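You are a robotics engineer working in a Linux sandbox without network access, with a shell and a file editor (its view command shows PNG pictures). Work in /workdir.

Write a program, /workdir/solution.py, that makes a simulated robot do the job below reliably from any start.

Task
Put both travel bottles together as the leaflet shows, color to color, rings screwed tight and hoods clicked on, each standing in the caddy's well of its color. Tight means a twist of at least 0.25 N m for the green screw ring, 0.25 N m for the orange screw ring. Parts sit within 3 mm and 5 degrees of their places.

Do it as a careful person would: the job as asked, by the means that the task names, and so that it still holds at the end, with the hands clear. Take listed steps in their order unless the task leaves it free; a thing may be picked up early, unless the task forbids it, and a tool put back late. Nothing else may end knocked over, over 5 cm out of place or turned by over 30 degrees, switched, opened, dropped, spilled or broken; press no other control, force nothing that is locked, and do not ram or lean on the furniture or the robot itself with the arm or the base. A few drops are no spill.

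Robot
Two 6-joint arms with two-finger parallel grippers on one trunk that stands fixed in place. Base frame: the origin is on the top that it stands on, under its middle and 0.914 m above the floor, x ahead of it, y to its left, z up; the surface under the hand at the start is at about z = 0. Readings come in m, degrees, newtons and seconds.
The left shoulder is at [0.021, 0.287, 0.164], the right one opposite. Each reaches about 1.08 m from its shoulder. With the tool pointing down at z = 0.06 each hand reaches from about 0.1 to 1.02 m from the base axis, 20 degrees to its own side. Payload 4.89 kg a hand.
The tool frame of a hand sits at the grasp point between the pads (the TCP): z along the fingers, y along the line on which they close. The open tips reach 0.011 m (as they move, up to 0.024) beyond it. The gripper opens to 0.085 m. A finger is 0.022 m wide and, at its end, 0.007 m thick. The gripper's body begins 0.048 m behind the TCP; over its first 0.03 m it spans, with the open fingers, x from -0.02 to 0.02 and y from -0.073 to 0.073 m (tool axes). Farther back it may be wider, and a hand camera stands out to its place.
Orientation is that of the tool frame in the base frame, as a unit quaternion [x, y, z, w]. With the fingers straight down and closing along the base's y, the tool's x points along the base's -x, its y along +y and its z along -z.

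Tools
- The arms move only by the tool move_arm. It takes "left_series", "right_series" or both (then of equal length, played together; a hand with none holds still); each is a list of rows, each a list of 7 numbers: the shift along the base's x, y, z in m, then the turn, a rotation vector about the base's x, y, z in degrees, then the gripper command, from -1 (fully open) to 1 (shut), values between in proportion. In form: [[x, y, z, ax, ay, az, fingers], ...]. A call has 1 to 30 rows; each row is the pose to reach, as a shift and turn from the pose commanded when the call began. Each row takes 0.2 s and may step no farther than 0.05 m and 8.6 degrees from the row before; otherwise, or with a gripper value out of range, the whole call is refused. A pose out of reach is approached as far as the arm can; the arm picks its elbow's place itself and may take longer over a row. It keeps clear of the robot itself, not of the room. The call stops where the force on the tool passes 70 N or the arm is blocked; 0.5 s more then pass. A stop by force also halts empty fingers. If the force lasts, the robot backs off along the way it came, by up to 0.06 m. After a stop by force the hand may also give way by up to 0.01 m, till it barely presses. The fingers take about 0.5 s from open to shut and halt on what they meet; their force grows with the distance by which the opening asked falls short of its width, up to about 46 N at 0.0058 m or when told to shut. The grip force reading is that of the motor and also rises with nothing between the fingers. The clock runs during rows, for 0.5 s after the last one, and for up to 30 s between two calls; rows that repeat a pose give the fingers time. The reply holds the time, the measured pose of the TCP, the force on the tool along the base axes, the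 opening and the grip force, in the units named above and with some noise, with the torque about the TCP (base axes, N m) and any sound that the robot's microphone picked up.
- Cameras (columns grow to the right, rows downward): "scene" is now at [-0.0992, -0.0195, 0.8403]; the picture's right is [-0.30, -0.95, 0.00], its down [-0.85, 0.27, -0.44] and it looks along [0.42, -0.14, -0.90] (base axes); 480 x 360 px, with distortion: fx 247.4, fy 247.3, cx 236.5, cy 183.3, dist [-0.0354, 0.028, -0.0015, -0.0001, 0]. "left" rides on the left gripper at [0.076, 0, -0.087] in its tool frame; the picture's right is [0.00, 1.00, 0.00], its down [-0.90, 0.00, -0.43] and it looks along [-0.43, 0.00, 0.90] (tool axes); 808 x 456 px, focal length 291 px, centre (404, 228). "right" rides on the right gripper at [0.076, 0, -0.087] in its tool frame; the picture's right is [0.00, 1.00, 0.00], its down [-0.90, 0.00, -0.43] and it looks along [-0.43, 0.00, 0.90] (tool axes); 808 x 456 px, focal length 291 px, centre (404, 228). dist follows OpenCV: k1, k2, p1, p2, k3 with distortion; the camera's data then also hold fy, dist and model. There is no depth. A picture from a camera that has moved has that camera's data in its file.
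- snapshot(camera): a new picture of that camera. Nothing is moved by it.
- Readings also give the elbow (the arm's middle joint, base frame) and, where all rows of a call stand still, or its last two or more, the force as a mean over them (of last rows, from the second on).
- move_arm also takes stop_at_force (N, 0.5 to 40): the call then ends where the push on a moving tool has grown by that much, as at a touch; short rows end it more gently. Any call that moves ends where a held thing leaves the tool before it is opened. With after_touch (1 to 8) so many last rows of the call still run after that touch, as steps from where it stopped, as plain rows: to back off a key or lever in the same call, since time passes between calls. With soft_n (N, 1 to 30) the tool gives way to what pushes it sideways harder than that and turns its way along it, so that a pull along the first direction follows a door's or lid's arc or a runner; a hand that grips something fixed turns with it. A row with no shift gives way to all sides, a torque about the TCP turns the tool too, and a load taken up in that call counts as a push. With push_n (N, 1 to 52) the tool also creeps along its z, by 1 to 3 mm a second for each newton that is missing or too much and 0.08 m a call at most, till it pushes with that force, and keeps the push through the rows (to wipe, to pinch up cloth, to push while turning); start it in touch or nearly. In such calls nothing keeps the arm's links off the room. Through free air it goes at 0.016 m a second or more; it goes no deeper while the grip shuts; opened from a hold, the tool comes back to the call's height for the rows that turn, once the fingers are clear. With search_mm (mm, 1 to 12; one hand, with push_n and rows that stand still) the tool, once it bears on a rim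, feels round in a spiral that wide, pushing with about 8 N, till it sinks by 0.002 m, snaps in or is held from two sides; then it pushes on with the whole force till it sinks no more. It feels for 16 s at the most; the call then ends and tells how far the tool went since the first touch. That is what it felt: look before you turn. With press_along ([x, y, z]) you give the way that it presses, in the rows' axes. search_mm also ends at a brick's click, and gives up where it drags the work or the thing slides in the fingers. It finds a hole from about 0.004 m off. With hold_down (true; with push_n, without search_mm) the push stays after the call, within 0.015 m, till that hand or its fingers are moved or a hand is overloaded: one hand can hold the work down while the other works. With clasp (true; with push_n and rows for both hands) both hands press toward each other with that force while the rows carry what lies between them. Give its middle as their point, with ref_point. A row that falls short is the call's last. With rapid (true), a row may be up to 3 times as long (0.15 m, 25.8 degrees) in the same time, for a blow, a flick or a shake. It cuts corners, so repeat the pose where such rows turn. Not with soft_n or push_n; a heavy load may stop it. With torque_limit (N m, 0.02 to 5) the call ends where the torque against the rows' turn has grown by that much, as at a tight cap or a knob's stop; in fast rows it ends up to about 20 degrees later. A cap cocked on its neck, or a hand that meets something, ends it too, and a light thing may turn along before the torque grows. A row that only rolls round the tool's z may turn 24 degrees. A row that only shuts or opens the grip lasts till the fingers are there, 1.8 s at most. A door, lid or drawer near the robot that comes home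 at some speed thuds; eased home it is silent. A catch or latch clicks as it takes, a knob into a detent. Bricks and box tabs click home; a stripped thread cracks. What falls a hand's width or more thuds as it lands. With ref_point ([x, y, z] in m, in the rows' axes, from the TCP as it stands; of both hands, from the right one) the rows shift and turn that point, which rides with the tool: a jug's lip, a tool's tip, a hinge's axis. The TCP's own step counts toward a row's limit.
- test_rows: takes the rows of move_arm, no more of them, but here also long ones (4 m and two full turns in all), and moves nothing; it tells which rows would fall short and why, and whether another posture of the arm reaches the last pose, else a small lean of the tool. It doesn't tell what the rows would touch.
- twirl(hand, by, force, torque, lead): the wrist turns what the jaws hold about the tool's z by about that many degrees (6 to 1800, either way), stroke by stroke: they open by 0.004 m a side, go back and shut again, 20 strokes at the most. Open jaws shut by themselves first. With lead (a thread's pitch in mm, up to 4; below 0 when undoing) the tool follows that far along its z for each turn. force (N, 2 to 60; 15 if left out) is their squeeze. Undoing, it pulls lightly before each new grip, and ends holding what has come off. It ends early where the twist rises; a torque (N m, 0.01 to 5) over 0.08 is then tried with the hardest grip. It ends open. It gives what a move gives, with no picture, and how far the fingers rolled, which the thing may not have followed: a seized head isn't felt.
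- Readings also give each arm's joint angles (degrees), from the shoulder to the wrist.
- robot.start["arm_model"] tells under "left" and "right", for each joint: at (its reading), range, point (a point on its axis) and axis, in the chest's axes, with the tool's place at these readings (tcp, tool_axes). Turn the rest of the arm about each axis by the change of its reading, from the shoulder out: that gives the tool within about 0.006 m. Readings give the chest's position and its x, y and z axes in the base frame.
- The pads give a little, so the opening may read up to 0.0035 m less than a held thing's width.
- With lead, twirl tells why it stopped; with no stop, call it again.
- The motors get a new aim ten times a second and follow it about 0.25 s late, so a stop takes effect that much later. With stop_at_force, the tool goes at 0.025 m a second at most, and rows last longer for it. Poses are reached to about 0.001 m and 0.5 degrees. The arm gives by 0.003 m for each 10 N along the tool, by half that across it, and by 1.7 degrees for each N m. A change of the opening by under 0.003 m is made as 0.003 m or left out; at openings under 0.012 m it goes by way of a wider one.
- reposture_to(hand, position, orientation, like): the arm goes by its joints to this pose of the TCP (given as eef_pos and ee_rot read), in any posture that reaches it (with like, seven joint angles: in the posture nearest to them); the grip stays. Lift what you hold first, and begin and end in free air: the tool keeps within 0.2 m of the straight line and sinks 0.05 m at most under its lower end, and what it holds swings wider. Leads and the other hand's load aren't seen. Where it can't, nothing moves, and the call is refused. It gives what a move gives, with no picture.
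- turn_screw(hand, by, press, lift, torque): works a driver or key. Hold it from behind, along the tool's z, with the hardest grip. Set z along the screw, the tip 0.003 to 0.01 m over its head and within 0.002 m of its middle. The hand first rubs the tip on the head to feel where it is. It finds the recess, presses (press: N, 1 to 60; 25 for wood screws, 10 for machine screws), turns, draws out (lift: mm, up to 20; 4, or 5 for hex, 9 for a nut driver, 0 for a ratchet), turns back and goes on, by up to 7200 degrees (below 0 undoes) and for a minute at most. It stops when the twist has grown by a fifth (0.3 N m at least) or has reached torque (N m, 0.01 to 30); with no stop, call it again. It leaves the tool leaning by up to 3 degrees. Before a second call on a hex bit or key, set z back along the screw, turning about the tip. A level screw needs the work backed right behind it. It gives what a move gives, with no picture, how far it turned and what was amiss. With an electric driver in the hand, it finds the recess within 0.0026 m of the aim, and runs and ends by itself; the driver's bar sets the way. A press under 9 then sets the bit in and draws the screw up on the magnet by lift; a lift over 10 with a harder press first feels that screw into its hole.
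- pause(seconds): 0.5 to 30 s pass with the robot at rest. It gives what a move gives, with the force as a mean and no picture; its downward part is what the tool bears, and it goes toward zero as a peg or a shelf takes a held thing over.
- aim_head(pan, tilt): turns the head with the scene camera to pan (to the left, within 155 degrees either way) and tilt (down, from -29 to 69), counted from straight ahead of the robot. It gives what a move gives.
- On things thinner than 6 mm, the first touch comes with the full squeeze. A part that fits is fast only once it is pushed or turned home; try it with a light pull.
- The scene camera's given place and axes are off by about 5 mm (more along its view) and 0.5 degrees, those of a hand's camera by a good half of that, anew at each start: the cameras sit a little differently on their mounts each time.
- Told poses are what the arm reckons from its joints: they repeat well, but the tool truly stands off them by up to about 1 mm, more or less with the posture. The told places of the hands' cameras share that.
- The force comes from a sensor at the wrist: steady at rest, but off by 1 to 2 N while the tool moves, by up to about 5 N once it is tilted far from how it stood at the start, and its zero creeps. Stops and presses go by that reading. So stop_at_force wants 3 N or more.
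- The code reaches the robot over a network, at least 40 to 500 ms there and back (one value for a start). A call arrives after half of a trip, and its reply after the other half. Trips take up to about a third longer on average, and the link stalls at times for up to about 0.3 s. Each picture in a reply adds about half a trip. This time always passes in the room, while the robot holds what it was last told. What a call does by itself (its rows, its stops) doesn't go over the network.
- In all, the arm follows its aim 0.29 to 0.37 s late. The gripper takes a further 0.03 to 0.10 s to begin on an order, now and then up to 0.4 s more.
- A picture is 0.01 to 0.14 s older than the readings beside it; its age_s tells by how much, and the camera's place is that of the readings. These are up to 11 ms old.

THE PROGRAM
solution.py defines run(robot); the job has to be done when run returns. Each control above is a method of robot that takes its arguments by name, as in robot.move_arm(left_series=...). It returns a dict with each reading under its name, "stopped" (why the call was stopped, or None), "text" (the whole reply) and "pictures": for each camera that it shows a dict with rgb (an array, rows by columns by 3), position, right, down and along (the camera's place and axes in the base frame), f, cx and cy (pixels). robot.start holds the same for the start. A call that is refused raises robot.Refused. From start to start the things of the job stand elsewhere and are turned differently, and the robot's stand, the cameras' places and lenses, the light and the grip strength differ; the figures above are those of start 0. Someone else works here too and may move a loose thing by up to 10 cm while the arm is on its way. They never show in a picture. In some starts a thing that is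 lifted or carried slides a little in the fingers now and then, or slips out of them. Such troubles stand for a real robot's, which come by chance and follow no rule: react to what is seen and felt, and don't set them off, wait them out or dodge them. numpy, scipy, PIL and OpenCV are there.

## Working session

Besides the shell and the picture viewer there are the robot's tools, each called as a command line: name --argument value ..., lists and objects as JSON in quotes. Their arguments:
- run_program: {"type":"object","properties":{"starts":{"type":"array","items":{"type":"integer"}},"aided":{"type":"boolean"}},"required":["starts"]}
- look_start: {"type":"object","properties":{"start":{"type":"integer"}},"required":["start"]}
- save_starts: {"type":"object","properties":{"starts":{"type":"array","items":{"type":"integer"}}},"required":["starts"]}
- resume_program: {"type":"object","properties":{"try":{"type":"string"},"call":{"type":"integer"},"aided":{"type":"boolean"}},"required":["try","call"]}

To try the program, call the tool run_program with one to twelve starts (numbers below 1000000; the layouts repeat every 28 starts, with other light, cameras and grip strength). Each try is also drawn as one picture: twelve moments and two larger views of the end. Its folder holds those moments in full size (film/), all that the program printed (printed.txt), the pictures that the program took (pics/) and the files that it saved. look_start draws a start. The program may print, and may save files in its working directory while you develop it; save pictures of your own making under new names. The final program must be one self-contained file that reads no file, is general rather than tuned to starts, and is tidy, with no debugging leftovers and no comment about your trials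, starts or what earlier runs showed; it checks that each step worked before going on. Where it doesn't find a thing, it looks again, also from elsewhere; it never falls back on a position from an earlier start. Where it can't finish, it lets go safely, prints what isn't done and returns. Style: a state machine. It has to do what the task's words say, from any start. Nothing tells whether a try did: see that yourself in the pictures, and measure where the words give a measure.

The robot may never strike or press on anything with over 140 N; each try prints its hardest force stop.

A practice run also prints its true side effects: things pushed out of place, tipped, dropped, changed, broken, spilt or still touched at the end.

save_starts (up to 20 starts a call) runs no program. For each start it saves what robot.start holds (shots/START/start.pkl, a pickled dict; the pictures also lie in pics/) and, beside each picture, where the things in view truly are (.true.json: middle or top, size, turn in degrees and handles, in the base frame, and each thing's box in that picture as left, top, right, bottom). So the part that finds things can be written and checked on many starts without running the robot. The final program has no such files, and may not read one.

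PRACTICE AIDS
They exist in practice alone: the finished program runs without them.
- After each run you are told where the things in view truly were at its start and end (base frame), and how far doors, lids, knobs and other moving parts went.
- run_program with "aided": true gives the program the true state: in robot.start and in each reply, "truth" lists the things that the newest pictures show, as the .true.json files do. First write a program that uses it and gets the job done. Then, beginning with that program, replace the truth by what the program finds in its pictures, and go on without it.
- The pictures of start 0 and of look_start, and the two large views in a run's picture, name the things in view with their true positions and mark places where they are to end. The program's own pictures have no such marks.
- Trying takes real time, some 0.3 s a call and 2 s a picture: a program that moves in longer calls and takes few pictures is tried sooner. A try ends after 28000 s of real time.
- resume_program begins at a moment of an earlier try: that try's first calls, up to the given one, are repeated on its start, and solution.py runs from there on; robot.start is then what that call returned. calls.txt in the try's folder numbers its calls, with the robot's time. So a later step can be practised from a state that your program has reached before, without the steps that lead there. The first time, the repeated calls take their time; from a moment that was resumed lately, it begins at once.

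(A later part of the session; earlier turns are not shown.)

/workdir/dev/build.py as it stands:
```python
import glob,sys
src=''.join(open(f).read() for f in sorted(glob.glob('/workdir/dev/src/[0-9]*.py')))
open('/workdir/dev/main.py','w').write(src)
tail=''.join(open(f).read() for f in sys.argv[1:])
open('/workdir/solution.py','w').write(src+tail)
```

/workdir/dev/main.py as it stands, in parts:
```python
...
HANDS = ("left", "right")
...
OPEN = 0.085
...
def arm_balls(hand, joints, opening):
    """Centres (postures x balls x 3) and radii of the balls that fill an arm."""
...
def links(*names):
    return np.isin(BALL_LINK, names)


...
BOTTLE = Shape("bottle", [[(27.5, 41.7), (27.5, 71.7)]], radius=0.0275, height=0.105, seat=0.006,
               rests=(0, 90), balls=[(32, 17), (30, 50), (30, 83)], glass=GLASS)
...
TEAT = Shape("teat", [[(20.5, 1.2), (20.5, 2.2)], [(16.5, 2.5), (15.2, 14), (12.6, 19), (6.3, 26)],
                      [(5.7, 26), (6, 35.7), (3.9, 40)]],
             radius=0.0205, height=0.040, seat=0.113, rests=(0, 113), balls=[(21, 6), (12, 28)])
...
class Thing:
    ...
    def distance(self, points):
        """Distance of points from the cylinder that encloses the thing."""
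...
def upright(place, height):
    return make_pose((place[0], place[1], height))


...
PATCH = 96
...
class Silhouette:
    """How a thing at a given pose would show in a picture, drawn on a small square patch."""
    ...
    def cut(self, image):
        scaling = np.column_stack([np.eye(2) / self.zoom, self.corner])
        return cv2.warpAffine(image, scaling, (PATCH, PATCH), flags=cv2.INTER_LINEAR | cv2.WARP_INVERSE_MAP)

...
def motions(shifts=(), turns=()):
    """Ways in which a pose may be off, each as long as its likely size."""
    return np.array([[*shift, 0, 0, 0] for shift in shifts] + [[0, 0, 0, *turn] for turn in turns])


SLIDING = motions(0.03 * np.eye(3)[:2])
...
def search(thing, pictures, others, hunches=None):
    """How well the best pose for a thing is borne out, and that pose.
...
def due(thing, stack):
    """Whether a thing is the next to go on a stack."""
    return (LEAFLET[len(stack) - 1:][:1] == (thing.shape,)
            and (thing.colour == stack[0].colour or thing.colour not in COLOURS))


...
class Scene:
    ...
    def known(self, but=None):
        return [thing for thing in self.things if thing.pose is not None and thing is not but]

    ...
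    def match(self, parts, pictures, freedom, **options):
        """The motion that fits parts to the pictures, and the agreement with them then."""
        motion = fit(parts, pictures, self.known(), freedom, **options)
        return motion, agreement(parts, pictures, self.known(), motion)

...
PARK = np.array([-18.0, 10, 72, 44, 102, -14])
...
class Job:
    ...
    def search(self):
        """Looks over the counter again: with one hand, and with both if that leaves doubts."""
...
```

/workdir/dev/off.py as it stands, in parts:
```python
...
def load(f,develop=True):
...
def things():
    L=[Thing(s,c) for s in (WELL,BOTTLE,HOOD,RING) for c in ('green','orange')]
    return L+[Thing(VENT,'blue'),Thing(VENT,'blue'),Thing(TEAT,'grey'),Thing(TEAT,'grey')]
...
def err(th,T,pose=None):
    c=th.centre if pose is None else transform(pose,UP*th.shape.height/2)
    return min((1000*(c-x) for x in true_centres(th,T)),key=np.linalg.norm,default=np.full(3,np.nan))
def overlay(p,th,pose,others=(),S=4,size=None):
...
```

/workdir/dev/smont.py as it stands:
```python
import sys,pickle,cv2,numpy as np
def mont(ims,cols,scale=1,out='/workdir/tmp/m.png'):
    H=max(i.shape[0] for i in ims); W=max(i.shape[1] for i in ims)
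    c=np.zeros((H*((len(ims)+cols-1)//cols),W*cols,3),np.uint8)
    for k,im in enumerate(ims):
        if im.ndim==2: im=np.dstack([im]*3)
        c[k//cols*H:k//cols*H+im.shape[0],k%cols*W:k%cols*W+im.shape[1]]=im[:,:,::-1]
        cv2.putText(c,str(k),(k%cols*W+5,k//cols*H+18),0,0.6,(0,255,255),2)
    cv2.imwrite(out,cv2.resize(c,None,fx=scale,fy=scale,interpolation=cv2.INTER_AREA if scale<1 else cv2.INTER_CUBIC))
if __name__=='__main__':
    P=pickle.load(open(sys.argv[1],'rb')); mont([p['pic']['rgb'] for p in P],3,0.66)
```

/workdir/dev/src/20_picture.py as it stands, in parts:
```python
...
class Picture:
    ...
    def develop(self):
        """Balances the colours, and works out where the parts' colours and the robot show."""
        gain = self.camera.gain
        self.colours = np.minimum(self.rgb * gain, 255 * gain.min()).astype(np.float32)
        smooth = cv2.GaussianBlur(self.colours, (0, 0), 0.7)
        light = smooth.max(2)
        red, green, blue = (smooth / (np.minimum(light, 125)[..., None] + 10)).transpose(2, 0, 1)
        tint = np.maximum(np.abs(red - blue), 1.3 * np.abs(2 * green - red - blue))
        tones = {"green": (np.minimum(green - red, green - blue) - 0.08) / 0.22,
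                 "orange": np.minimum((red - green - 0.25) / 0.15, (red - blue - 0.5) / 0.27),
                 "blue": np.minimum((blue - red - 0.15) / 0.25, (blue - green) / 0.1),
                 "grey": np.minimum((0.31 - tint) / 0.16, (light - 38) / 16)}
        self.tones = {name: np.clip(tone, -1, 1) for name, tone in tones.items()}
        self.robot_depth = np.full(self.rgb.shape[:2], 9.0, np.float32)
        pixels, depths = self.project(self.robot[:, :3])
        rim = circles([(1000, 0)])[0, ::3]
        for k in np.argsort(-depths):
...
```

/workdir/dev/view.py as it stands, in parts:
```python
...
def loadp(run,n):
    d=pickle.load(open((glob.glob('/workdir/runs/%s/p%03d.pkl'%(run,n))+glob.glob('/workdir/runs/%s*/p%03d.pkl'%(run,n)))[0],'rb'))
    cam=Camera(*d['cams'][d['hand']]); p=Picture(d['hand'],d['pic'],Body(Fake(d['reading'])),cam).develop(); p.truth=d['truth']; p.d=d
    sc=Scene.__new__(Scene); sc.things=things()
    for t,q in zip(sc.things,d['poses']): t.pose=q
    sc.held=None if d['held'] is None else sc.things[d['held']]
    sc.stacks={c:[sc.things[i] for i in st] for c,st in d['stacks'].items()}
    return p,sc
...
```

```bash
cd /workdir && sed -n 95,125p dev/src_old/50_job.py; ls shots | wc -l; ls shots/0 shots/0/pics; cat > tmp/t47.py <<'E'
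import sys; sys.path.insert(0,'/workdir/dev')
from off import *
for s in sorted(map(int,os.listdir('shots'))):
    if s>27: continue
    T={}
    for f in glob.glob('shots/%d/**/*.true.json'%s,recursive=True):
        d=json.load(open(f)); d=d if isinstance(d,list) else d.get('things',d)
        for t in d:
            if 'travel' in t['name'] and 'centre' in t: T[t['name']]=np.array(t['centre'])
    st=pickle.load(open('shots/%d/start.pkl'%s,'rb')); out=[]
    for h in HANDS:
        pans=np.arange(-90,91,1.); q=np.tile(PARK,(len(pans),1)); q[:,0]=pans
        c,r=arm_balls(h,q,OPEN); m=links('shoulder','upper')
        for n,x in T.items():
            g=(Thing(BOTTLE,'',upright(x,0)).distance(c[:,m])-r[m]).min(1)
            if g.min()<0.012: out.append('%s %s %s pan0 %.0f bad pans %d..%d min %.0f'%(h,n[:6],x[:2].round(2),st[h+'_joint angles'][0],pans[g<0.005].min(initial=999),pans[g<0.005].max(initial=-999),1000*g.min()))
    print(s,len(T),[round(st[h+'_joint angles'][0]) for h in HANDS],*out)
E
python3 tmp/t47.py
```

```text
    # ------------------------------------------------------------ states: looking

    def survey(self):
        body, scene = self.body, self.scene
        pictures = [Picture(hand, body.robot.start["pictures"][hand], body, scene.cameras[hand]) for hand in HANDS]
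        for hand in HANDS:
            body.slide(hand, shifted(body.pose(hand), UP * (0.38 - body.pose(hand)[2, 3])))
        for hand in HANDS:
            if self.planner.travel(hand, parked(body.joints(hand)[0])):
                pictures.append(scene.picture(hand))
        for hand in sorted(HANDS, key=lambda hand: -body.joints(hand)[0]):
            self.go(hand, PARK)
        for hand in HANDS:
            self.take_turn(hand)
            pictures += self.view(hand, NEAR_VIEWS)
        scene.calibrate(pictures)
        scene.locate(pictures)
        for hand in reversed(HANDS):
            self.take_turn(hand)
            pictures += self.view(hand, FAR_VIEWS)
        for picture in pictures:
            picture.develop()
        scene.locate(pictures)
        scene.chart(pictures)
        self.survey_pictures = pictures
        return self.choose

    def search(self):
        """Looks over the counter again for whatever is no longer where it was."""
        scene, pictures = self.scene, []
28
shots/0:
pics
start.pkl

shots/0/pics:
000_left.json
000_left.png
000_left.true.json
000_right.json
000_right.png
000_right.true.json
000_scene.json
000_scene.png
000_scene.true.json
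0 2 [16, -14]
1 2 [-14, 25] left orange [0.22 0.34] pan0 -14 bad pans -81..-47 min -1
2 2 [19, -23]
3 2 [20, -18]
4 2 [32, -20]
5 2 [37, -23] right green  [ 0.21 -0.28] pan0 -23 bad pans -57..-37 min 1
6 2 [4, 7] left orange [0.21 0.41] pan0 4 bad pans -90..-66 min -1
7 2 [12, -8]
8 2 [28, -70]
9 2 [20, -15] left orange [0.27 0.33] pan0 20 bad pans 999..-999 min 11
10 2 [20, -10]
11 2 [38, -20]
12 2 [-9, 15]
13 2 [-3, 17]
14 2 [22, -18]
15 2 [18, -15]
16 1 [3, 12] left orange [0.21 0.34] pan0 3 bad pans -78..-44 min -1
17 1 [-20, 28]
18 2 [9, -16]
19 2 [-7, 13]
20 2 [8, -4]
21 2 [-40, 33]
22 2 [-13, 22] left orange [0.19 0.38] pan0 -13 bad pans -90..-49 min -1
23 2 [14, -17]
24 2 [19, -16]
25 2 [4, 10]
26 2 [21, 0]
27 1 [10, 10]
```

```bash
cd /workdir && for s in 8 14 15 18 21; do echo == $s; grep -B9 -A4 "^TROUBLE" runs/024_start$s/log.txt | cut -c1-200 | grep -v "^--" | head -$([ $s = 21 ] && echo 30 || echo 60); done; cat dev/view.py
```

```text
== 8
   #85 t224 r n15 [0.1 0.1 -74.0] {'stop_at_force': 6.0} -> 330.8 -63.5 87.1 F 0.3 -0.8 0.4 Tz 0.01 w 54.4 g 25 q6 -14
   #86 t226 r n4 [0.2 0.0 -6.1] {'stop_at_force': 6.0} -> 331.2 -63.5 80.9 F 0.3 -0.4 1.3 Tz 0.01 w 54.4 g 25 q6 -14
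   #87 t228 r n2 [0.0 0.0 0.0]  -> 331.3 -63.5 80.9 F 0.4 -0.5 1.1 Tz 0.01 w 70.8 g 0 q6 -15
   #88 t230 r n6 [0.1 0.0 80.0]  -> 331.3 -63.9 160.9 F -0.1 -0.4 1.0 Tz -0.03 w 70.8 g 0 q6 -15
VERIFY #88 real 615
   pic 34 #89
   fit  orange well dof 2 score 0.86 moved 2.3 2.3 0.0 foot 2.3 2.3 0.0 tilt 0.0 ERR 3.5 0.9 0.0 tilt 0 yaw 89.0
   fit  orange bottle dof 2 score 0.83 moved -1.4 -3.0 0.0 foot -1.4 -3.0 0.0 tilt 0.0 ERR 1.0 -2.1 -0.5 tilt 0 yaw 117.0
   sits orange bottle False 
TROUBLE the orange bottle does not sit in its place
RECOVER #89 real 616
SEARCH #89 real 616
   #90 t233 r n6 [31.0 57.5 -12.7]  -> 362.5 -5.7 148.7 F 0.5 0.2 1.1 Tz 0.00 w 85.2 g 0 q6 30
   #91 t236 r n9 [-88.1 -50.7 362.4]  -> 274.0 -56.1 510.9 F 2.2 -1.2 2.2 Tz 0.17 w 85.2 g 0 q6 33
== 14
   fit  green bottle dof 2 score 0.59 moved 0.6 -0.3 0.0 foot 0.6 -0.3 0.0 tilt 0.0 ERR 1.4 -1.7 -0.5 tilt 0 yaw 102.0
GRASP #54 real 565
   #55 t183 r n1 [0.4 -0.2 0.1]  -> 114.6 -168.1 154.6 F 0.4 -0.2 0.4 Tz 0.00 w 80.0 g 0 q6 -14
   #56 t187 r n16 [-0.0 0.1 -79.9] {'stop_at_force': 6.0} -> 114.3 -167.9 74.8 F -0.3 -0.4 0.5 Tz 0.01 w 80.0 g 0 q6 -14
   pic 26 #57
   fit  green bottle dof 2 score 0.80 moved -0.1 -0.2 0.0 foot -0.1 -0.2 0.0 tilt 0.0 ERR 1.4 -1.9 -0.5 tilt 0 yaw 102.0
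   #58 t189 r n1 [-0.0 -0.2 0.0] {'stop_at_force': 6.0} -> 114.4 -167.9 74.8 F -0.1 -0.1 0.5 Tz 0.01 w 80.0 g 0 q6 -14
   #59 t190 r n2 [0.0 0.0 0.0]  -> 114.4 -167.8 75.0 F -0.1 -0.3 0.5 Tz 0.01 w 53.6 g 18 q6 -14
   #60 t192 r n6 [0.1 0.2 80.0]  -> 114.3 -167.9 133.8 F -0.2 -0.3 -0.4 Tz 0.00 w 50.0 g 0 q6 -13 stopped in row 5 (right hand): the held thing left the tool; the commanded pose is now the measured on
TROUBLE the right hand was stopped on its way out: stopped in row 5 (right hand): the held thing left the tool; the commanded pose is now the measured one
RECOVER #60 real 578
   #61 t194 r n2 [0.1 0.2 21.0]  -> 114.1 -167.8 155.0 F 0.0 0.0 -0.5 Tz -0.01 w 50.0 g 0 q6 -13
SEARCH #61 real 580
   #62 t198 r n13 [343.3 -304.5 229.6]  -> 457.5 -472.3 384.8 F 1.2 2.1 -0.7 Tz 0.21 w 85.3 g 0 q6 -10
   #248 t577 l n21 [-124.4 256.0 -85.8]  -> 224.6 226.8 118.4 F 0.7 0.0 -0.6 Tz 0.06 w 77.9 g 0 q6 107
   #249 t578 l n2 [-14.4 18.3 -12.3]  -> 209.8 245.1 106.8 F 0.8 -0.2 -0.3 Tz 0.05 w 77.9 g 0 q6 120
   pic 74 #250
   fit  orange ring dof 2 score 0.89 moved -0.5 0.4 0.0 foot -0.5 0.4 0.0 tilt 0.0 ERR 0.2 -0.6 -0.5 tilt 0 yaw 78.0
GRASP #250 real 1200
   #251 t580 l n1 [-0.5 0.5 -0.1]  -> 209.6 245.2 106.7 F 0.6 -0.1 -0.3 Tz 0.04 w 77.9 g 0 q6 120
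   #252 t584 l n17 [-0.1 20.8 -77.3] {'stop_at_force': 6.0} -> 209.1 266.3 29.1 F 0.6 -0.6 0.3 Tz 0.05 w 77.9 g 0 q6 116
   pic 75 #253
   fit  orange ring dof 2 score 0.03 moved 0.0 0.0 0.0 foot 0.0 0.0 0.0 tilt 0.0 ERR 26.2 -67.6 -0.5 tilt 0 yaw 80.0
TROUBLE the orange ring is not where it was
RECOVER #253 real 1207
   #254 t587 l n6 [0.0 -20.7 77.3]  -> 209.3 245.5 106.8 F 0.7 -0.2 0.1 Tz 0.02 w 77.9 g 0 q6 120
SEARCH #254 real 1209
   #255 t589 l n7 [3.0 -41.2 -19.5]  -> 212.1 204.7 87.2 F 0.8 0.2 0.3 Tz 0.06 w 84.8 g 0 q6 77
   #337 t777 l n8 [-242.6 50.0 93.2]  -> 90.1 105.1 1008.8 F -2.3 7.5 0.9 Tz -0.40 w 55.6 g 14 q6 -76
   #338 t784 l n29 [276.9 -135.5 -770.3]  -> 367.1 -29.8 238.9 F -0.6 1.1 -0.6 Tz 0.08 w 55.6 g 14 q6 -108
   #339 t785 l n1 [-16.4 3.1 -23.2]  -> 351.3 -26.9 215.7 F -0.6 0.6 -0.7 Tz 0.04 w 55.6 g 14 q6 -109
SEAT #339 real 1575
   pic 96 #340
   fit  green hood dof 5 score 0.91 moved -0.1 -0.1 -0.6 foot -0.4 -0.3 -0.6 tilt 0.6 ERR 0.0 -1.9 -0.7 tilt 5 yaw -147.0
   fit well+bottle green ring dof 2 score 0.79 moved 1.6 -1.3 0.0 foot 1.6 -1.3 0.0 tilt 0.0 ERR 0.3 -0.9 -0.5 tilt 0 yaw -165.0
   #341 t786 l n1 [1.4 -1.2 0.0]  -> 352.4 -27.9 215.2 F -0.6 0.7 -0.3 Tz 0.05 w 55.6 g 14 q6 -109
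   #342 t790 l n15 [-0.0 -0.0 -73.9] {'stop_at_force': 6.0} -> 352.4 -28.4 148.6 F -0.7 0.7 -0.4 Tz 0.04 w 58.4 g 24 q6 -109 stopped in row 15 (left hand): the force on the tool changed by as much as 
TROUBLE the green hood stopped 13 mm short of its place
RECOVER #342 real 1588
   #343 t792 l n5 [-0.0 0.4 67.1]  -> 352.4 -27.7 216.9 F -0.5 0.8 -0.7 Tz 0.04 w 58.4 g 25 q6 -110
CHOOSE #343 real 1592
CARRY #343 real 1592
== 15
   fit  orange ring dof 2 score 0.91 moved -0.2 0.8 0.0 foot -0.2 0.8 0.0 tilt 0.0 ERR 0.4 -0.1 -0.5 tilt 0 yaw -2.0
GRASP #218 real 1173
   #219 t555 l n1 [-0.1 0.9 0.1]  -> 138.5 203.2 106.3 F 1.3 0.1 1.1 Tz 0.02 w 78.0 g 0 q6 120
   #220 t560 l n16 [7.1 19.5 -77.2] {'stop_at_force': 6.0} -> 145.5 222.8 29.0 F 1.0 0.4 0.7 Tz 0.02 w 78.0 g 0 q6 116
   pic 63 #221
   fit  orange ring dof 2 score 0.90 moved 0.2 0.4 0.0 foot 0.2 0.4 0.0 tilt 0.0 ERR 0.6 0.3 -0.5 tilt 0 yaw -2.0
   #222 t562 l n1 [0.2 0.4 0.0] {'stop_at_force': 6.0} -> 145.5 222.8 28.9 F 0.8 0.1 0.6 Tz 0.01 w 78.0 g 0 q6 116
   #223 t564 l n2 [0.0 0.0 0.0]  -> 146.3 223.5 29.4 F 0.9 -0.4 1.0 Tz 0.02 w 49.1 g 16 q6 116
   #224 t566 l n6 [-7.3 -19.8 77.3]  -> 140.0 208.1 89.8 F 0.9 0.7 0.2 Tz -0.01 w 45.9 g 0 q6 120 stopped in row 5 (left hand): the held thing left the tool; the commanded pose is now the measured one
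TROUBLE the left hand was stopped on its way out: stopped in row 5 (left hand): the held thing left the tool; the commanded pose is now the measured one
RECOVER #224 real 1187
   #225 t567 l n2 [-1.3 -4.6 16.6]  -> 138.4 203.4 106.6 F 1.4 0.4 0.9 Tz 0.01 w 45.9 g 0 q6 120
SEARCH #225 real 1189
   #226 t571 l n13 [319.1 268.8 278.0]  -> 457.3 472.4 384.2 F 0.7 -0.4 -0.1 Tz -0.13 w 85.3 g 0 q6 -10
   #246 t616 l n21 [-435.0 10.1 -151.7]  -> 272.8 94.0 209.2 F 1.4 -0.5 0.4 Tz 0.02 w 78.0 g 0 q6 30
   #247 t618 l n9 [-137.8 96.5 -102.7]  -> 135.3 191.3 106.1 F 1.6 -0.2 1.0 Tz 0.01 w 78.0 g 0 q6 105
   pic 74 #248
   fit  orange ring dof 2 score 0.91 moved 0.3 0.4 0.0 foot 0.3 0.4 0.0 tilt 0.0 ERR 0.2 0.2 -0.5 tilt 0 yaw -3.0
GRASP #248 real 1247
   #249 t621 l n1 [0.3 0.5 0.1]  -> 135.9 191.9 106.4 F 0.7 -0.4 1.0 Tz 0.00 w 78.0 g 0 q6 104
   #250 t625 l n16 [13.2 15.8 -77.3] {'stop_at_force': 6.0} -> 148.5 207.7 29.5 F 1.7 -0.4 1.0 Tz 0.04 w 78.0 g 0 q6 100
   pic 75 #251
   fit  orange ring dof 2 score 0.00 moved 0.0 0.0 0.0 foot 0.0 0.0 0.0 tilt 0.0 ERR 73.2 11.2 -0.5 tilt 0 yaw -3.0
TROUBLE the orange ring is not where it was
RECOVER #251 real 1254
   #252 t628 l n6 [-13.2 -15.9 77.2]  -> 135.4 191.8 106.0 F 0.9 0.0 0.5 Tz -0.02 w 78.0 g 0 q6 104
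SEARCH #252 real 1257
   #253 t630 l n2 [21.9 -23.8 31.6]  -> 157.5 167.6 138.6 F 1.2 0.0 0.3 Tz -0.01 w 85.3 g 0 q6 100
== 18
   #228 t526 r n1 [0.1 0.1 0.1]  -> 461.3 -462.5 388.5 F -0.3 1.2 1.3 Tz 0.11 w 66.1 g 0 q6 -15
   #229 t528 l n3 [0.1 -0.0 70.3]  -> 219.6 319.2 169.5 F -0.2 1.5 -0.4 Tz 0.03 w 49.6 g 21 q6 141
   #230 t531 l n12 [153.6 -351.0 44.0]  -> 372.8 -32.7 212.6 F -0.2 1.7 -0.1 Tz -0.05 w 49.6 g 21 q6 135
SEAT #230 real 1102
   pic 65 #231
   fit  orange ring dof 5 score 0.93 moved -0.4 1.1 -0.1 foot -0.5 1.1 -0.1 tilt 0.3 ERR -1.1 -0.9 -0.4 tilt 0 yaw -32.0
   fit well orange bottle dof 2 score 0.89 moved -2.2 1.4 0.0 foot -2.2 1.4 0.0 tilt 0.0 ERR -2.3 0.1 -0.5 tilt 0 yaw 97.0
   #232 t533 l n1 [-2.1 1.6 0.2]  -> 371.6 -30.3 213.4 F -0.2 1.4 -0.4 Tz -0.05 w 49.6 g 20 q6 135
   #233 t538 l n15 [-0.1 -0.1 -74.0] {'stop_at_force': 6.0} -> 371.2 -30.6 143.2 F -0.5 1.4 0.4 Tz -0.05 w 49.6 g 20 q6 135 stopped in row 15 (left hand): the force on the tool changed by as much as w
TROUBLE the orange ring stopped 10 mm short of its place
RECOVER #233 real 1115
   #234 t540 l n5 [-0.1 0.0 70.2]  -> 371.3 -30.5 214.5 F -0.5 1.5 -0.5 Tz -0.08 w 49.6 g 20 q6 135
CHOOSE #234 real 1119
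CARRY #234 real 1119
== 21
   #50 t128 l n6 [13.0 -252.4 -12.0]  -> 690.2 65.2 360.8 F -1.2 0.0 -0.2 Tz 0.00 w 85.3 g 0 q6 -155
CHOOSE #51 real 540
APPROACH #51 real 545
   green bottle 364.7 -194.5 52.5 tilt 0 right lean 0 tries 2  park -18.0 cost 0.7
   #52 t194 l n22 [-207.8 384.2 22.2]  -> 483.5 449.1 383.1 F 0.1 1.7 2.4 Tz 0.17 w 85.3 g 0 q6 -23
   #53 t196 l n2 [-21.6 13.4 6.0]  -> 462.6 462.3 388.8 F 1.1 2.3 3.1 Tz 0.23 w 85.3 g 0 q6 -14
   #54 t199 r n9 [-97.0 268.0 -234.1]  -> 363.9 -194.4 155.0 F 0.4 0.5 1.2 Tz 0.00 w 80.0 g 0 q6 -14
   pic 25 #55
   fit  green bottle dof 2 score 0.30 moved -0.3 -0.4 0.0 foot -0.3 -0.4 0.0 tilt 0.0 ERR 0.4 -0.9 -0.5 tilt 0 yaw -178.0
TROUBLE the green bottle is not where it was
RECOVER #55 real 579
SEARCH #55 real 579
   #56 t201 r n2 [0.9 -44.2 21.7]  -> 365.0 -238.8 176.8 F 0.4 0.9 -0.6 Tz 0.02 w 85.3 g 0 q6 -17
   #57 t204 r n8 [92.4 -233.6 207.9]  -> 457.7 -472.7 384.2 F 0.8 -0.7 -0.6 Tz 0.03 w 85.3 g 0 q6 -10
   search green bottle  0.97 364.8 -194.7 52.5 tilt 0
CHOOSE #76 real 629
APPROACH #76 real 630
   green bottle 364.8 -194.7 52.5 tilt 0 left lean 0 tries 2  park -18.0 cost 0.7
   #77 t250 r n22 [-214.2 -389.7 20.1]  -> 494.7 -442.3 380.7 F 0.5 -0.7 -0.7 Tz 0.02 w 85.3 g 0 q6 -27
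   #78 t251 r n3 [-33.3 -19.9 8.1]  -> 461.9 -462.7 389.1 F 1.3 -0.3 -1.1 Tz 0.06 w 85.3 g 0 q6 -14
   #79 t256 l n18 [-97.0 -657.1 -234.1]  -> 364.4 -194.6 154.7 F -0.5 0.3 -0.1 Tz 0.01 w 80.4 g 0 q6 -18
   pic 36 #80
   fit  green bottle dof 2 score 0.37 moved 0.0 -0.2 0.0 foot 0.0 -0.2 0.0 tilt 0.0 ERR 0.8 -0.8 -0.5 tilt 0 yaw -178.0
TROUBLE the green bottle is not where it was
RECOVER #80 real 644
SEARCH #80 real 644
   #81 t260 l n7 [1.1 23.9 -13.6]  -> 366.7 -171.4 141.6 F -0.6 -0.2 0.5 Tz 0.01 w 85.3 g 0 q6 34
   #82 t263 l n11 [-55.1 145.1 426.8]  -> 310.2 -26.3 568.5 F 0.8 2.0 2.9 Tz -0.06 w 85.3 g 0 q6 37
   #119 t345 r n12 [368.9 249.5 6.3]  -> 713.3 -341.9 373.5 F -0.4 0.4 0.8 Tz 0.00 w 85.3 g 0 q6 -150
   search green bottle  0.96 364.7 -194.5 52.5 tilt 0
import sys; sys.path.insert(0,'/workdir/dev')
from off import *
def loadp(run,n):
    d=pickle.load(open((glob.glob('/workdir/runs/%s/p%03d.pkl'%(run,n))+glob.glob('/workdir/runs/%s*/p%03d.pkl'%(run,n)))[0],'rb'))
    cam=Camera(*d['cams'][d['hand']]); p=Picture(d['hand'],d['pic'],Body(Fake(d['reading'])),cam).develop(); p.truth=d['truth']; p.d=d
    sc=Scene.__new__(Scene); sc.things=things()
    for t,q in zip(sc.things,d['poses']): t.pose=q
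    sc.held=None if d['held'] is None else sc.things[d['held']]
    sc.stacks={c:[sc.things[i] for i in st] for c,st in d['stacks'].items()}
    return p,sc
def drawn(p,sc,lines=True):
    im=np.clip(p.colours*1.15,0,255).astype(np.uint8).copy()
    for th in sc.known() if lines else []:
        v=Silhouette(p,th,th.pose,[])
        if hasattr(v,'mask'):
            for _,px in v.solids+v.holes: cv2.polylines(im,[(px*16).astype(np.int32)],True,(255,0,255),1,cv2.LINE_AA,4)
    cv2.putText(im,p.d['state'],(40,18),0,0.6,(255,255,0),2)
    return im
if __name__=='__main__':
    ims=[]
    for a in sys.argv[2:]:
        p,sc=loadp(sys.argv[1],abs(int(a))); ims.append(drawn(p,sc,int(a)>0))
    mont(ims,min(2,len(ims)),1 if len(ims)<7 else 0.8)
```

```bash
cd /workdir && grep -h -A8 "^APPROACH" runs/024_*/log.txt | grep "fit .* bottle dof 2" | awk '{print $2,$7}' | sort | tr '\n' ' '; cat > tmp/t48.py <<'E'
import sys; sys.path.insert(0,'/workdir/dev')
from view import *
ims=[]
for run,n,k in [('024_start21',25,2),('024_start21',36,2),('024_start16',25,2),('024_start16',46,2),('024_start14',25,2),('024_start2',25,3),('024_start8',34,1),('024_start16',70,0)]:
    p,sc=loadp(run,n); th=sc.things[k]
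    v=Silhouette(p,th,th.pose,sc.known()); z=v.zoom*3/1.3; c=v.corner-0.15*PATCH/v.zoom; A=np.column_stack([np.eye(2)/z,c])
    ims.append(cv2.warpAffine(np.clip(p.colours*1.2,0,255).astype(np.uint8),A,(288,288),flags=cv2.INTER_CUBIC|cv2.WARP_INVERSE_MAP))
    ims.append(overlay(p,th,th.pose,sc.known(),3))
    t=(v.cut(v.tone)*127+128).astype(np.uint8); ims.append(cv2.resize(np.dstack([t,t,np.where(v.mask&v.visible,255,t)]).astype(np.uint8),(288,288),interpolation=cv2.INTER_NEAREST))
mont(ims,6,1)
E
python3 tmp/t48.py
```

```text
green 0.18 green 0.20 green 0.26 green 0.29 green 0.30 green 0.37 green 0.37 green 0.43 green 0.45 green 0.46 green 0.47 green 0.51 green 0.53 green 0.59 green 0.60 green 0.65 green 0.69 green 0.70 green 0.70 green 0.70 green 0.70 green 0.70 green 0.70 green 0.70 green 0.70 green 0.71 green 0.81 green 0.82 green 0.86 green 0.86 green 0.86 green 0.86 green 0.86 green 0.86 green 0.86 green 0.86 green 0.86 orange 0.59 orange 0.72 orange 0.73 orange 0.77 orange 0.80 orange 0.84 orange 0.85 
```

View /workdir/tmp/m.png

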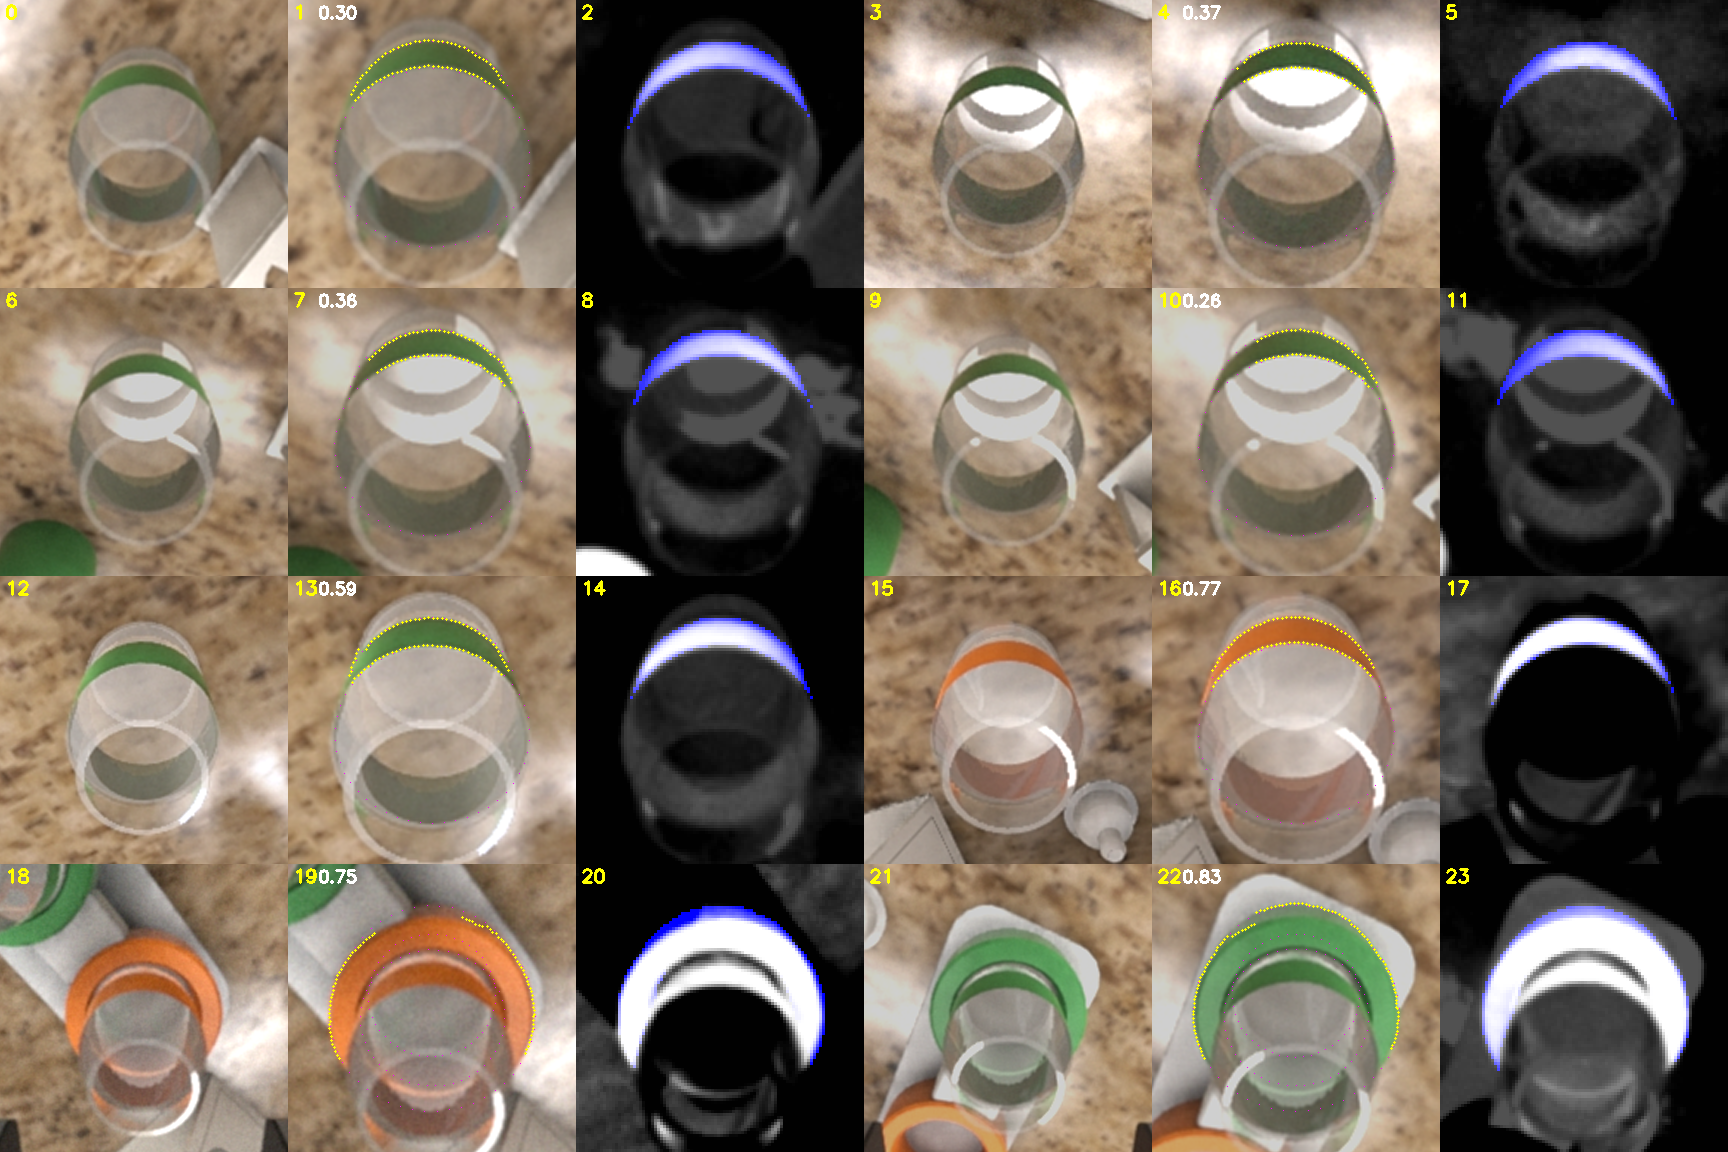

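```bash
cd /workdir && python3 - <<'E'
p='/workdir/dev/src/20_picture.py'; s=open(p).read()
s=s.replace('''(np.minimum(green - red, green - blue) - 0.08) / 0.22''','''(np.minimum(green - red, green - blue) - 0.06) / 0.15''')
open(p,'w').write(s)
E
python3 dev/build.py dev/tail_log.py; cat > tmp/t49.py <<'E'
import sys; sys.path.insert(0,'/workdir/dev')
from view import *
from collections import defaultdict
R=defaultdict(list)
def terr(th,T,pose=None): return err(th,T,pose)[:2]
for run in sorted(glob.glob('/workdir/runs/02[24]_*')):
    for f in sorted(glob.glob(run+'/p*.pkl')):
        d=pickle.load(open(f,'rb'))
        if d['state']!='seat' or d['held'] is None: continue
        p,sc=loadp(run.split('/')[-1],int(f[-7:-4])); th=sc.held; T=p.truth
        st=min(sc.stacks.values(),key=lambda s:np.linalg.norm((s[0].centre-th.centre)[:2]))
        if not due(th,st): continue
        ea=terr(th,T); tool=p.tool; x,y,z=tool[:3,:3].T
        m,s=sc.match([th],[p],motions([0.003*x,0.001*y,0.003*z],[0.06*y,0.005*x]),pivot=tool[:3,3]+0.01*z); eb=terr(th,T,m@th.pose)
        ref=st[min(1,len(st)-1)]; top=[q for q in st[2:][-1:] if q.shape is not TEAT]
        V={'all':st[:2]+top,'nowell':(st[1:2]+top) or st,'top':top or st[1:2] or st,'none':[]}
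        for k,marks in V.items():
            mm,ss=sc.match(marks,[p],SLIDING) if marks else (np.eye(4),1)
            es=terr(ref,T,mm@ref.pose)
            R[th.shape.name,k,'kin'].append((np.linalg.norm(es-ea),ss or 0,f[14:])); R[th.shape.name,k,'fit'].append((np.linalg.norm(es-eb),ss or 0,f[14:]))
pickle.dump(dict(R),open('/workdir/tmp/R.pkl','wb'))
for k,v in R.items():
    e=np.array([x[0] for x in v]); s=np.array([x[1] for x in v]); ok=~np.isnan(e)
    print(k,ok.sum(),'rms %.2f'%np.sqrt(np.nanmean(e**2)),'top',np.sort(e[ok])[-4:].round(1),'min score',np.sort(s)[:3].round(2))
E
OMP_NUM_THREADS=1 python3 tmp/t49.py
```

```text
('bottle', 'all', 'kin') 37 rms 1.49 top [2.1 2.1 2.2 2.3] min score [0.   0.79 0.79]
('bottle', 'all', 'fit') 37 rms 0.78 top [1.1 1.2 1.3 1.5] min score [0.   0.79 0.79]
('bottle', 'nowell', 'kin') 37 rms 1.49 top [2.1 2.1 2.2 2.3] min score [0.   0.79 0.79]
('bottle', 'nowell', 'fit') 37 rms 0.78 top [1.1 1.2 1.3 1.5] min score [0.   0.79 0.79]
('bottle', 'top', 'kin') 37 rms 1.49 top [2.1 2.1 2.2 2.3] min score [0.   0.79 0.79]
('bottle', 'top', 'fit') 37 rms 0.78 top [1.1 1.2 1.3 1.5] min score [0.   0.79 0.79]
('bottle', 'none', 'kin') 37 rms 1.24 top [1.5 1.7 2.  3.4] min score [1 1 1]
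('bottle', 'none', 'fit') 37 rms 1.19 top [2.  2.1 2.3 2.4] min score [1 1 1]
('vent', 'all', 'kin') 33 rms 1.20 top [1.7 1.8 2.1 2.5] min score [0.   0.72 0.75]
('vent', 'all', 'fit') 33 rms 0.99 top [1.4 1.6 1.6 2. ] min score [0.   0.72 0.75]
('vent', 'nowell', 'kin') 33 rms 1.27 top [2.  2.  2.1 2.2] min score [0.   0.   0.69]
('vent', 'nowell', 'fit') 33 rms 0.77 top [1.1 1.2 1.2 1.4] min score [0.   0.   0.69]
('vent', 'top', 'kin') 33 rms 1.27 top [2.  2.  2.1 2.2] min score [0.   0.   0.69]
('vent', 'top', 'fit') 33 rms 0.77 top [1.1 1.2 1.2 1.4] min score [0.   0.   0.69]
('vent', 'none', 'kin') 33 rms 0.95 top [1.5 1.6 1.7 2.1] min score [1 1 1]
('vent', 'none', 'fit') 33 rms 1.55 top [2.2 2.2 2.5 2.7] min score [1 1 1]
('teat', 'all', 'kin') 31 rms 1.61 top [2.5 2.6 2.8 2.9] min score [0.83 0.83 0.83]
('teat', 'all', 'fit') 31 rms 1.20 top [1.7 2.1 2.3 2.4] min score [0.83 0.83 0.83]
('teat', 'nowell', 'kin') 31 rms 1.67 top [2.4 2.6 2.9 3. ] min score [0.   0.   0.87]
('teat', 'nowell', 'fit') 31 rms 1.24 top [2.1 2.2 2.3 2.7] min score [0.   0.   0.87]
('teat', 'top', 'kin') 31 rms 1.70 top [2.3 2.4 2.9 3.1] min score [0.   0.   0.88]
('teat', 'top', 'fit') 31 rms 1.32 top [2.3 2.5 2.7 2.7] min score [0.   0.   0.88]
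('teat', 'none', 'kin') 31 rms 1.33 top [2.1 2.5 2.9 3.4] min score [1 1 1]
('teat', 'none', 'fit') 31 rms 1.66 top [2.5 2.6 2.7 3. ] min score [1 1 1]
('ring', 'all', 'kin') 29 rms 1.41 top [2.1 2.5 2.6 2.7] min score [0. 0. 0.]
('ring', 'all', 'fit') 29 rms 1.04 top [1.6 1.7 1.7 2.7] min score [0. 0. 0.]
('ring', 'nowell', 'kin') 29 rms 1.38 top [2.1 2.1 2.2 2.3] min score [0. 0. 0.]
('ring', 'nowell', 'fit') 29 rms 0.89 top [1.2 1.3 1.4 2.7] min score [0. 0. 0.]
('ring', 'top', 'kin') 29 rms 1.38 top [2.1 2.1 2.2 2.3] min score [0. 0. 0.]
('ring', 'top', 'fit') 29 rms 0.89 top [1.2 1.3 1.4 2.7] min score [0. 0. 0.]
('ring', 'none', 'kin') 29 rms 1.49 top [2.5 2.7 3.2 3.2] min score [1 1 1]
('ring', 'none', 'fit') 29 rms 1.76 top [2.4 2.7 3.7 3.8] min score [1 1 1]
('hood', 'all', 'kin') 29 rms 1.67 top [2.3 2.6 2.7 2.7] min score [0.   0.   0.82]
('hood', 'all', 'fit') 29 rms 1.51 top [2.6 2.6 2.8 3.6] min score [0.   0.   0.82]
('hood', 'nowell', 'kin') 29 rms 2.87 top [5.1 5.8 5.8 6.7] min score [0.   0.   0.79]
('hood', 'nowell', 'fit') 29 rms 2.76 top [3.9 5.7 6.9 7.9] min score [0.   0.   0.79]
('hood', 'top', 'kin') 29 rms 3.24 top [5.5 6.3 7.9 8.9] min score [0. 0. 0.]
('hood', 'top', 'fit') 29 rms 3.18 top [6.3 7.  7.1 8. ] min score [0. 0. 0.]
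('hood', 'none', 'kin') 29 rms 2.04 top [3.  3.1 3.2 3.3] min score [1 1 1]
('hood', 'none', 'fit') 29 rms 2.29 top [3.3 3.6 3.8 3.9] min score [1 1 1]
```

```bash
cd /workdir && python3 - <<'E'
import pickle,glob,re
R=pickle.load(open('tmp/R.pkl','rb'))
for k,v in R.items():
    if k[1:]==('all','fit'): print(k,[x[2] for x in v if x[1]<0.5],[(round(x[0],1),x[2]) for x in v if x[0]>2.2])
for f in sorted(glob.glob('runs/024_*/log.txt')):
    st=''; out=[]
    for l in open(f):
        if l[0]!=' ': st=l.split()[0]
        m=re.search(r'#(\d+) .*-> (\S+) (\S+) (\S+) F',l)
        if m and float(m[4])>520: out.append('%s#%s z%d'%(st[:4],m[1],float(m[4])))
    print(f,len(out),out[:12])
E
sed -n '/^CHOOSE #32[0-9]/,/^SEAT #339/p' runs/024_start14/log.txt | cut -c1-150; ls runs/024_start14/s*.pkl
```

```text
('bottle', 'all', 'fit') ['022_start6/p027.pkl'] []
('vent', 'all', 'fit') ['022_start19/p038.pkl'] []
('teat', 'all', 'fit') [] [(np.float64(2.3), '024_start25/p048.pkl'), (np.float64(2.4), '024_start8/p068.pkl')]
('ring', 'all', 'fit') ['022_start4/p059.pkl', '022_start6/p070.pkl', '022_start7/p053.pkl'] [(np.float64(2.7), '022_start4/p059.pkl')]
('hood', 'all', 'fit') ['022_start3/p075.pkl', '022_start6/p077.pkl'] [(np.float64(2.6), '022_start10/p066.pkl'), (np.float64(3.6), '022_start6/p077.pkl'), (np.float64(2.8), '022_start6/p084.pkl'), (np.float64(2.6), '022_start7/p067.pkl'), (np.float64(2.4), '024_start18/p080.pkl')]
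runs/024_start1/log.txt 0 []
runs/024_start13/log.txt 0 []
runs/024_start14/log.txt 2 ['CARR#336 z916', 'CARR#337 z1008']
runs/024_start15/log.txt 0 []
runs/024_start16/log.txt 1 ['SEAR#55 z552']
runs/024_start17/log.txt 0 []
runs/024_start18/log.txt 1 ['APPR#148 z905']
runs/024_start19/log.txt 0 []
runs/024_start2/log.txt 0 []
runs/024_start21/log.txt 2 ['SEAR#82 z568', 'SEAR#218 z658']
runs/024_start25/log.txt 0 []
runs/024_start8/log.txt 1 ['CARR#320 z556']
CHOOSE #325 real 1515
APPROACH #325 real 1516
   green hood 205.4 -318.4 28.0 tilt 0 left lean 30 tries 2  park -18.0 cost 2.1
   #326 t752 l n21 [-110.6 -219.4 -67.0]  -> 332.8 -217.5 137.6 F -0.1 0.1 -0.6 Tz 0.00 w 81.9 g 0 q6 -34
   #327 t755 l n10 [-86.0 -85.8 -37.7]  -> 246.8 -303.6 99.8 F -0.9 1.0 -0.8 Tz 0.10 w 81.9 g 0 q6 -106
   pic 93 #328
   fit  green hood dof 2 score 0.95 moved -0.1 -1.1 0.0 foot -0.1 -1.1 0.0 tilt 0.0 ERR 0.3 -1.6 0.0 tilt 0 yaw -167.0
GRASP #328 real 1525
   #329 t756 l n1 [-0.1 -1.1 0.0]  -> 246.6 -304.5 99.5 F -0.8 1.3 -0.4 Tz 0.09 w 81.9 g 0 q6 -106
   #330 t760 l n16 [-37.6 -13.7 -69.2] {'stop_at_force': 6.0} -> 208.8 -318.1 30.7 F -0.4 1.3 -0.2 Tz 0.11 w 81.9 g 0 q6 -102
   pic 94 #331
   fit  green hood dof 2 score 0.93 moved -0.1 -0.1 0.0 foot -0.1 -0.1 0.0 tilt 0.0 ERR 0.2 -1.7 0.0 tilt 0 yaw -167.0
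   #332 t762 l n1 [-0.1 -0.2 -0.0] {'stop_at_force': 6.0} -> 208.7 -318.1 30.7 F -0.2 1.1 0.2 Tz 0.08 w 81.9 g 0 q6 -102
   #333 t764 l n2 [0.0 0.0 0.0]  -> 208.9 -318.1 31.1 F -1.0 1.2 0.6 Tz 0.10 w 55.6 g 14 q6 -102
   #334 t767 l n6 [37.8 13.7 69.1]  -> 247.1 -304.4 99.7 F -1.0 0.9 -0.8 Tz 0.07 w 55.6 g 14 q6 -106
   pic 95 #335
   fit  green hood dof 5 score 0.95 moved -0.8 -1.1 -0.2 foot -3.2 -2.0 -0.1 tilt 5.2 ERR -0.5 -1.1 -0.6 tilt 0 yaw -167.0
CARRY #335 real 1542
   #336 t774 l n29 [86.3 360.4 816.4]  -> 333.3 55.6 916.2 F -2.0 6.1 0.2 Tz -0.24 w 55.6 g 14 q6 -83
   #337 t777 l n8 [-242.6 50.0 93.2]  -> 90.1 105.1 1008.8 F -2.3 7.5 0.9 Tz -0.40 w 55.6 g 14 q6 -76
   #338 t784 l n29 [276.9 -135.5 -770.3]  -> 367.1 -29.8 238.9 F -0.6 1.1 -0.6 Tz 0.08 w 55.6 g 14 q6 -108
   #339 t785 l n1 [-16.4 3.1 -23.2]  -> 351.3 -26.9 215.7 F -0.6 0.6 -0.7 Tz 0.04 w 55.6 g 14 q6 -109
SEAT #339 real 1575
runs/024_start14/s050.pkl
runs/024_start14/s081.pkl
runs/024_start14/s098.pkl
runs/024_start14/s117.pkl
runs/024_start14/s136.pkl
runs/024_start14/s157.pkl
runs/024_start14/s175.pkl
runs/024_start14/s196.pkl
runs/024_start14/s217.pkl
runs/024_start14/s247.pkl
runs/024_start14/s275.pkl
runs/024_start14/s295.pkl
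runs/024_start14/s325.pkl
runs/024_start14/s343.pkl
runs/024_start14/s351.pkl
runs/024_start14/s363.pkl
runs/024_start14/s383.pkl
runs/024_start14/s395.pkl
```

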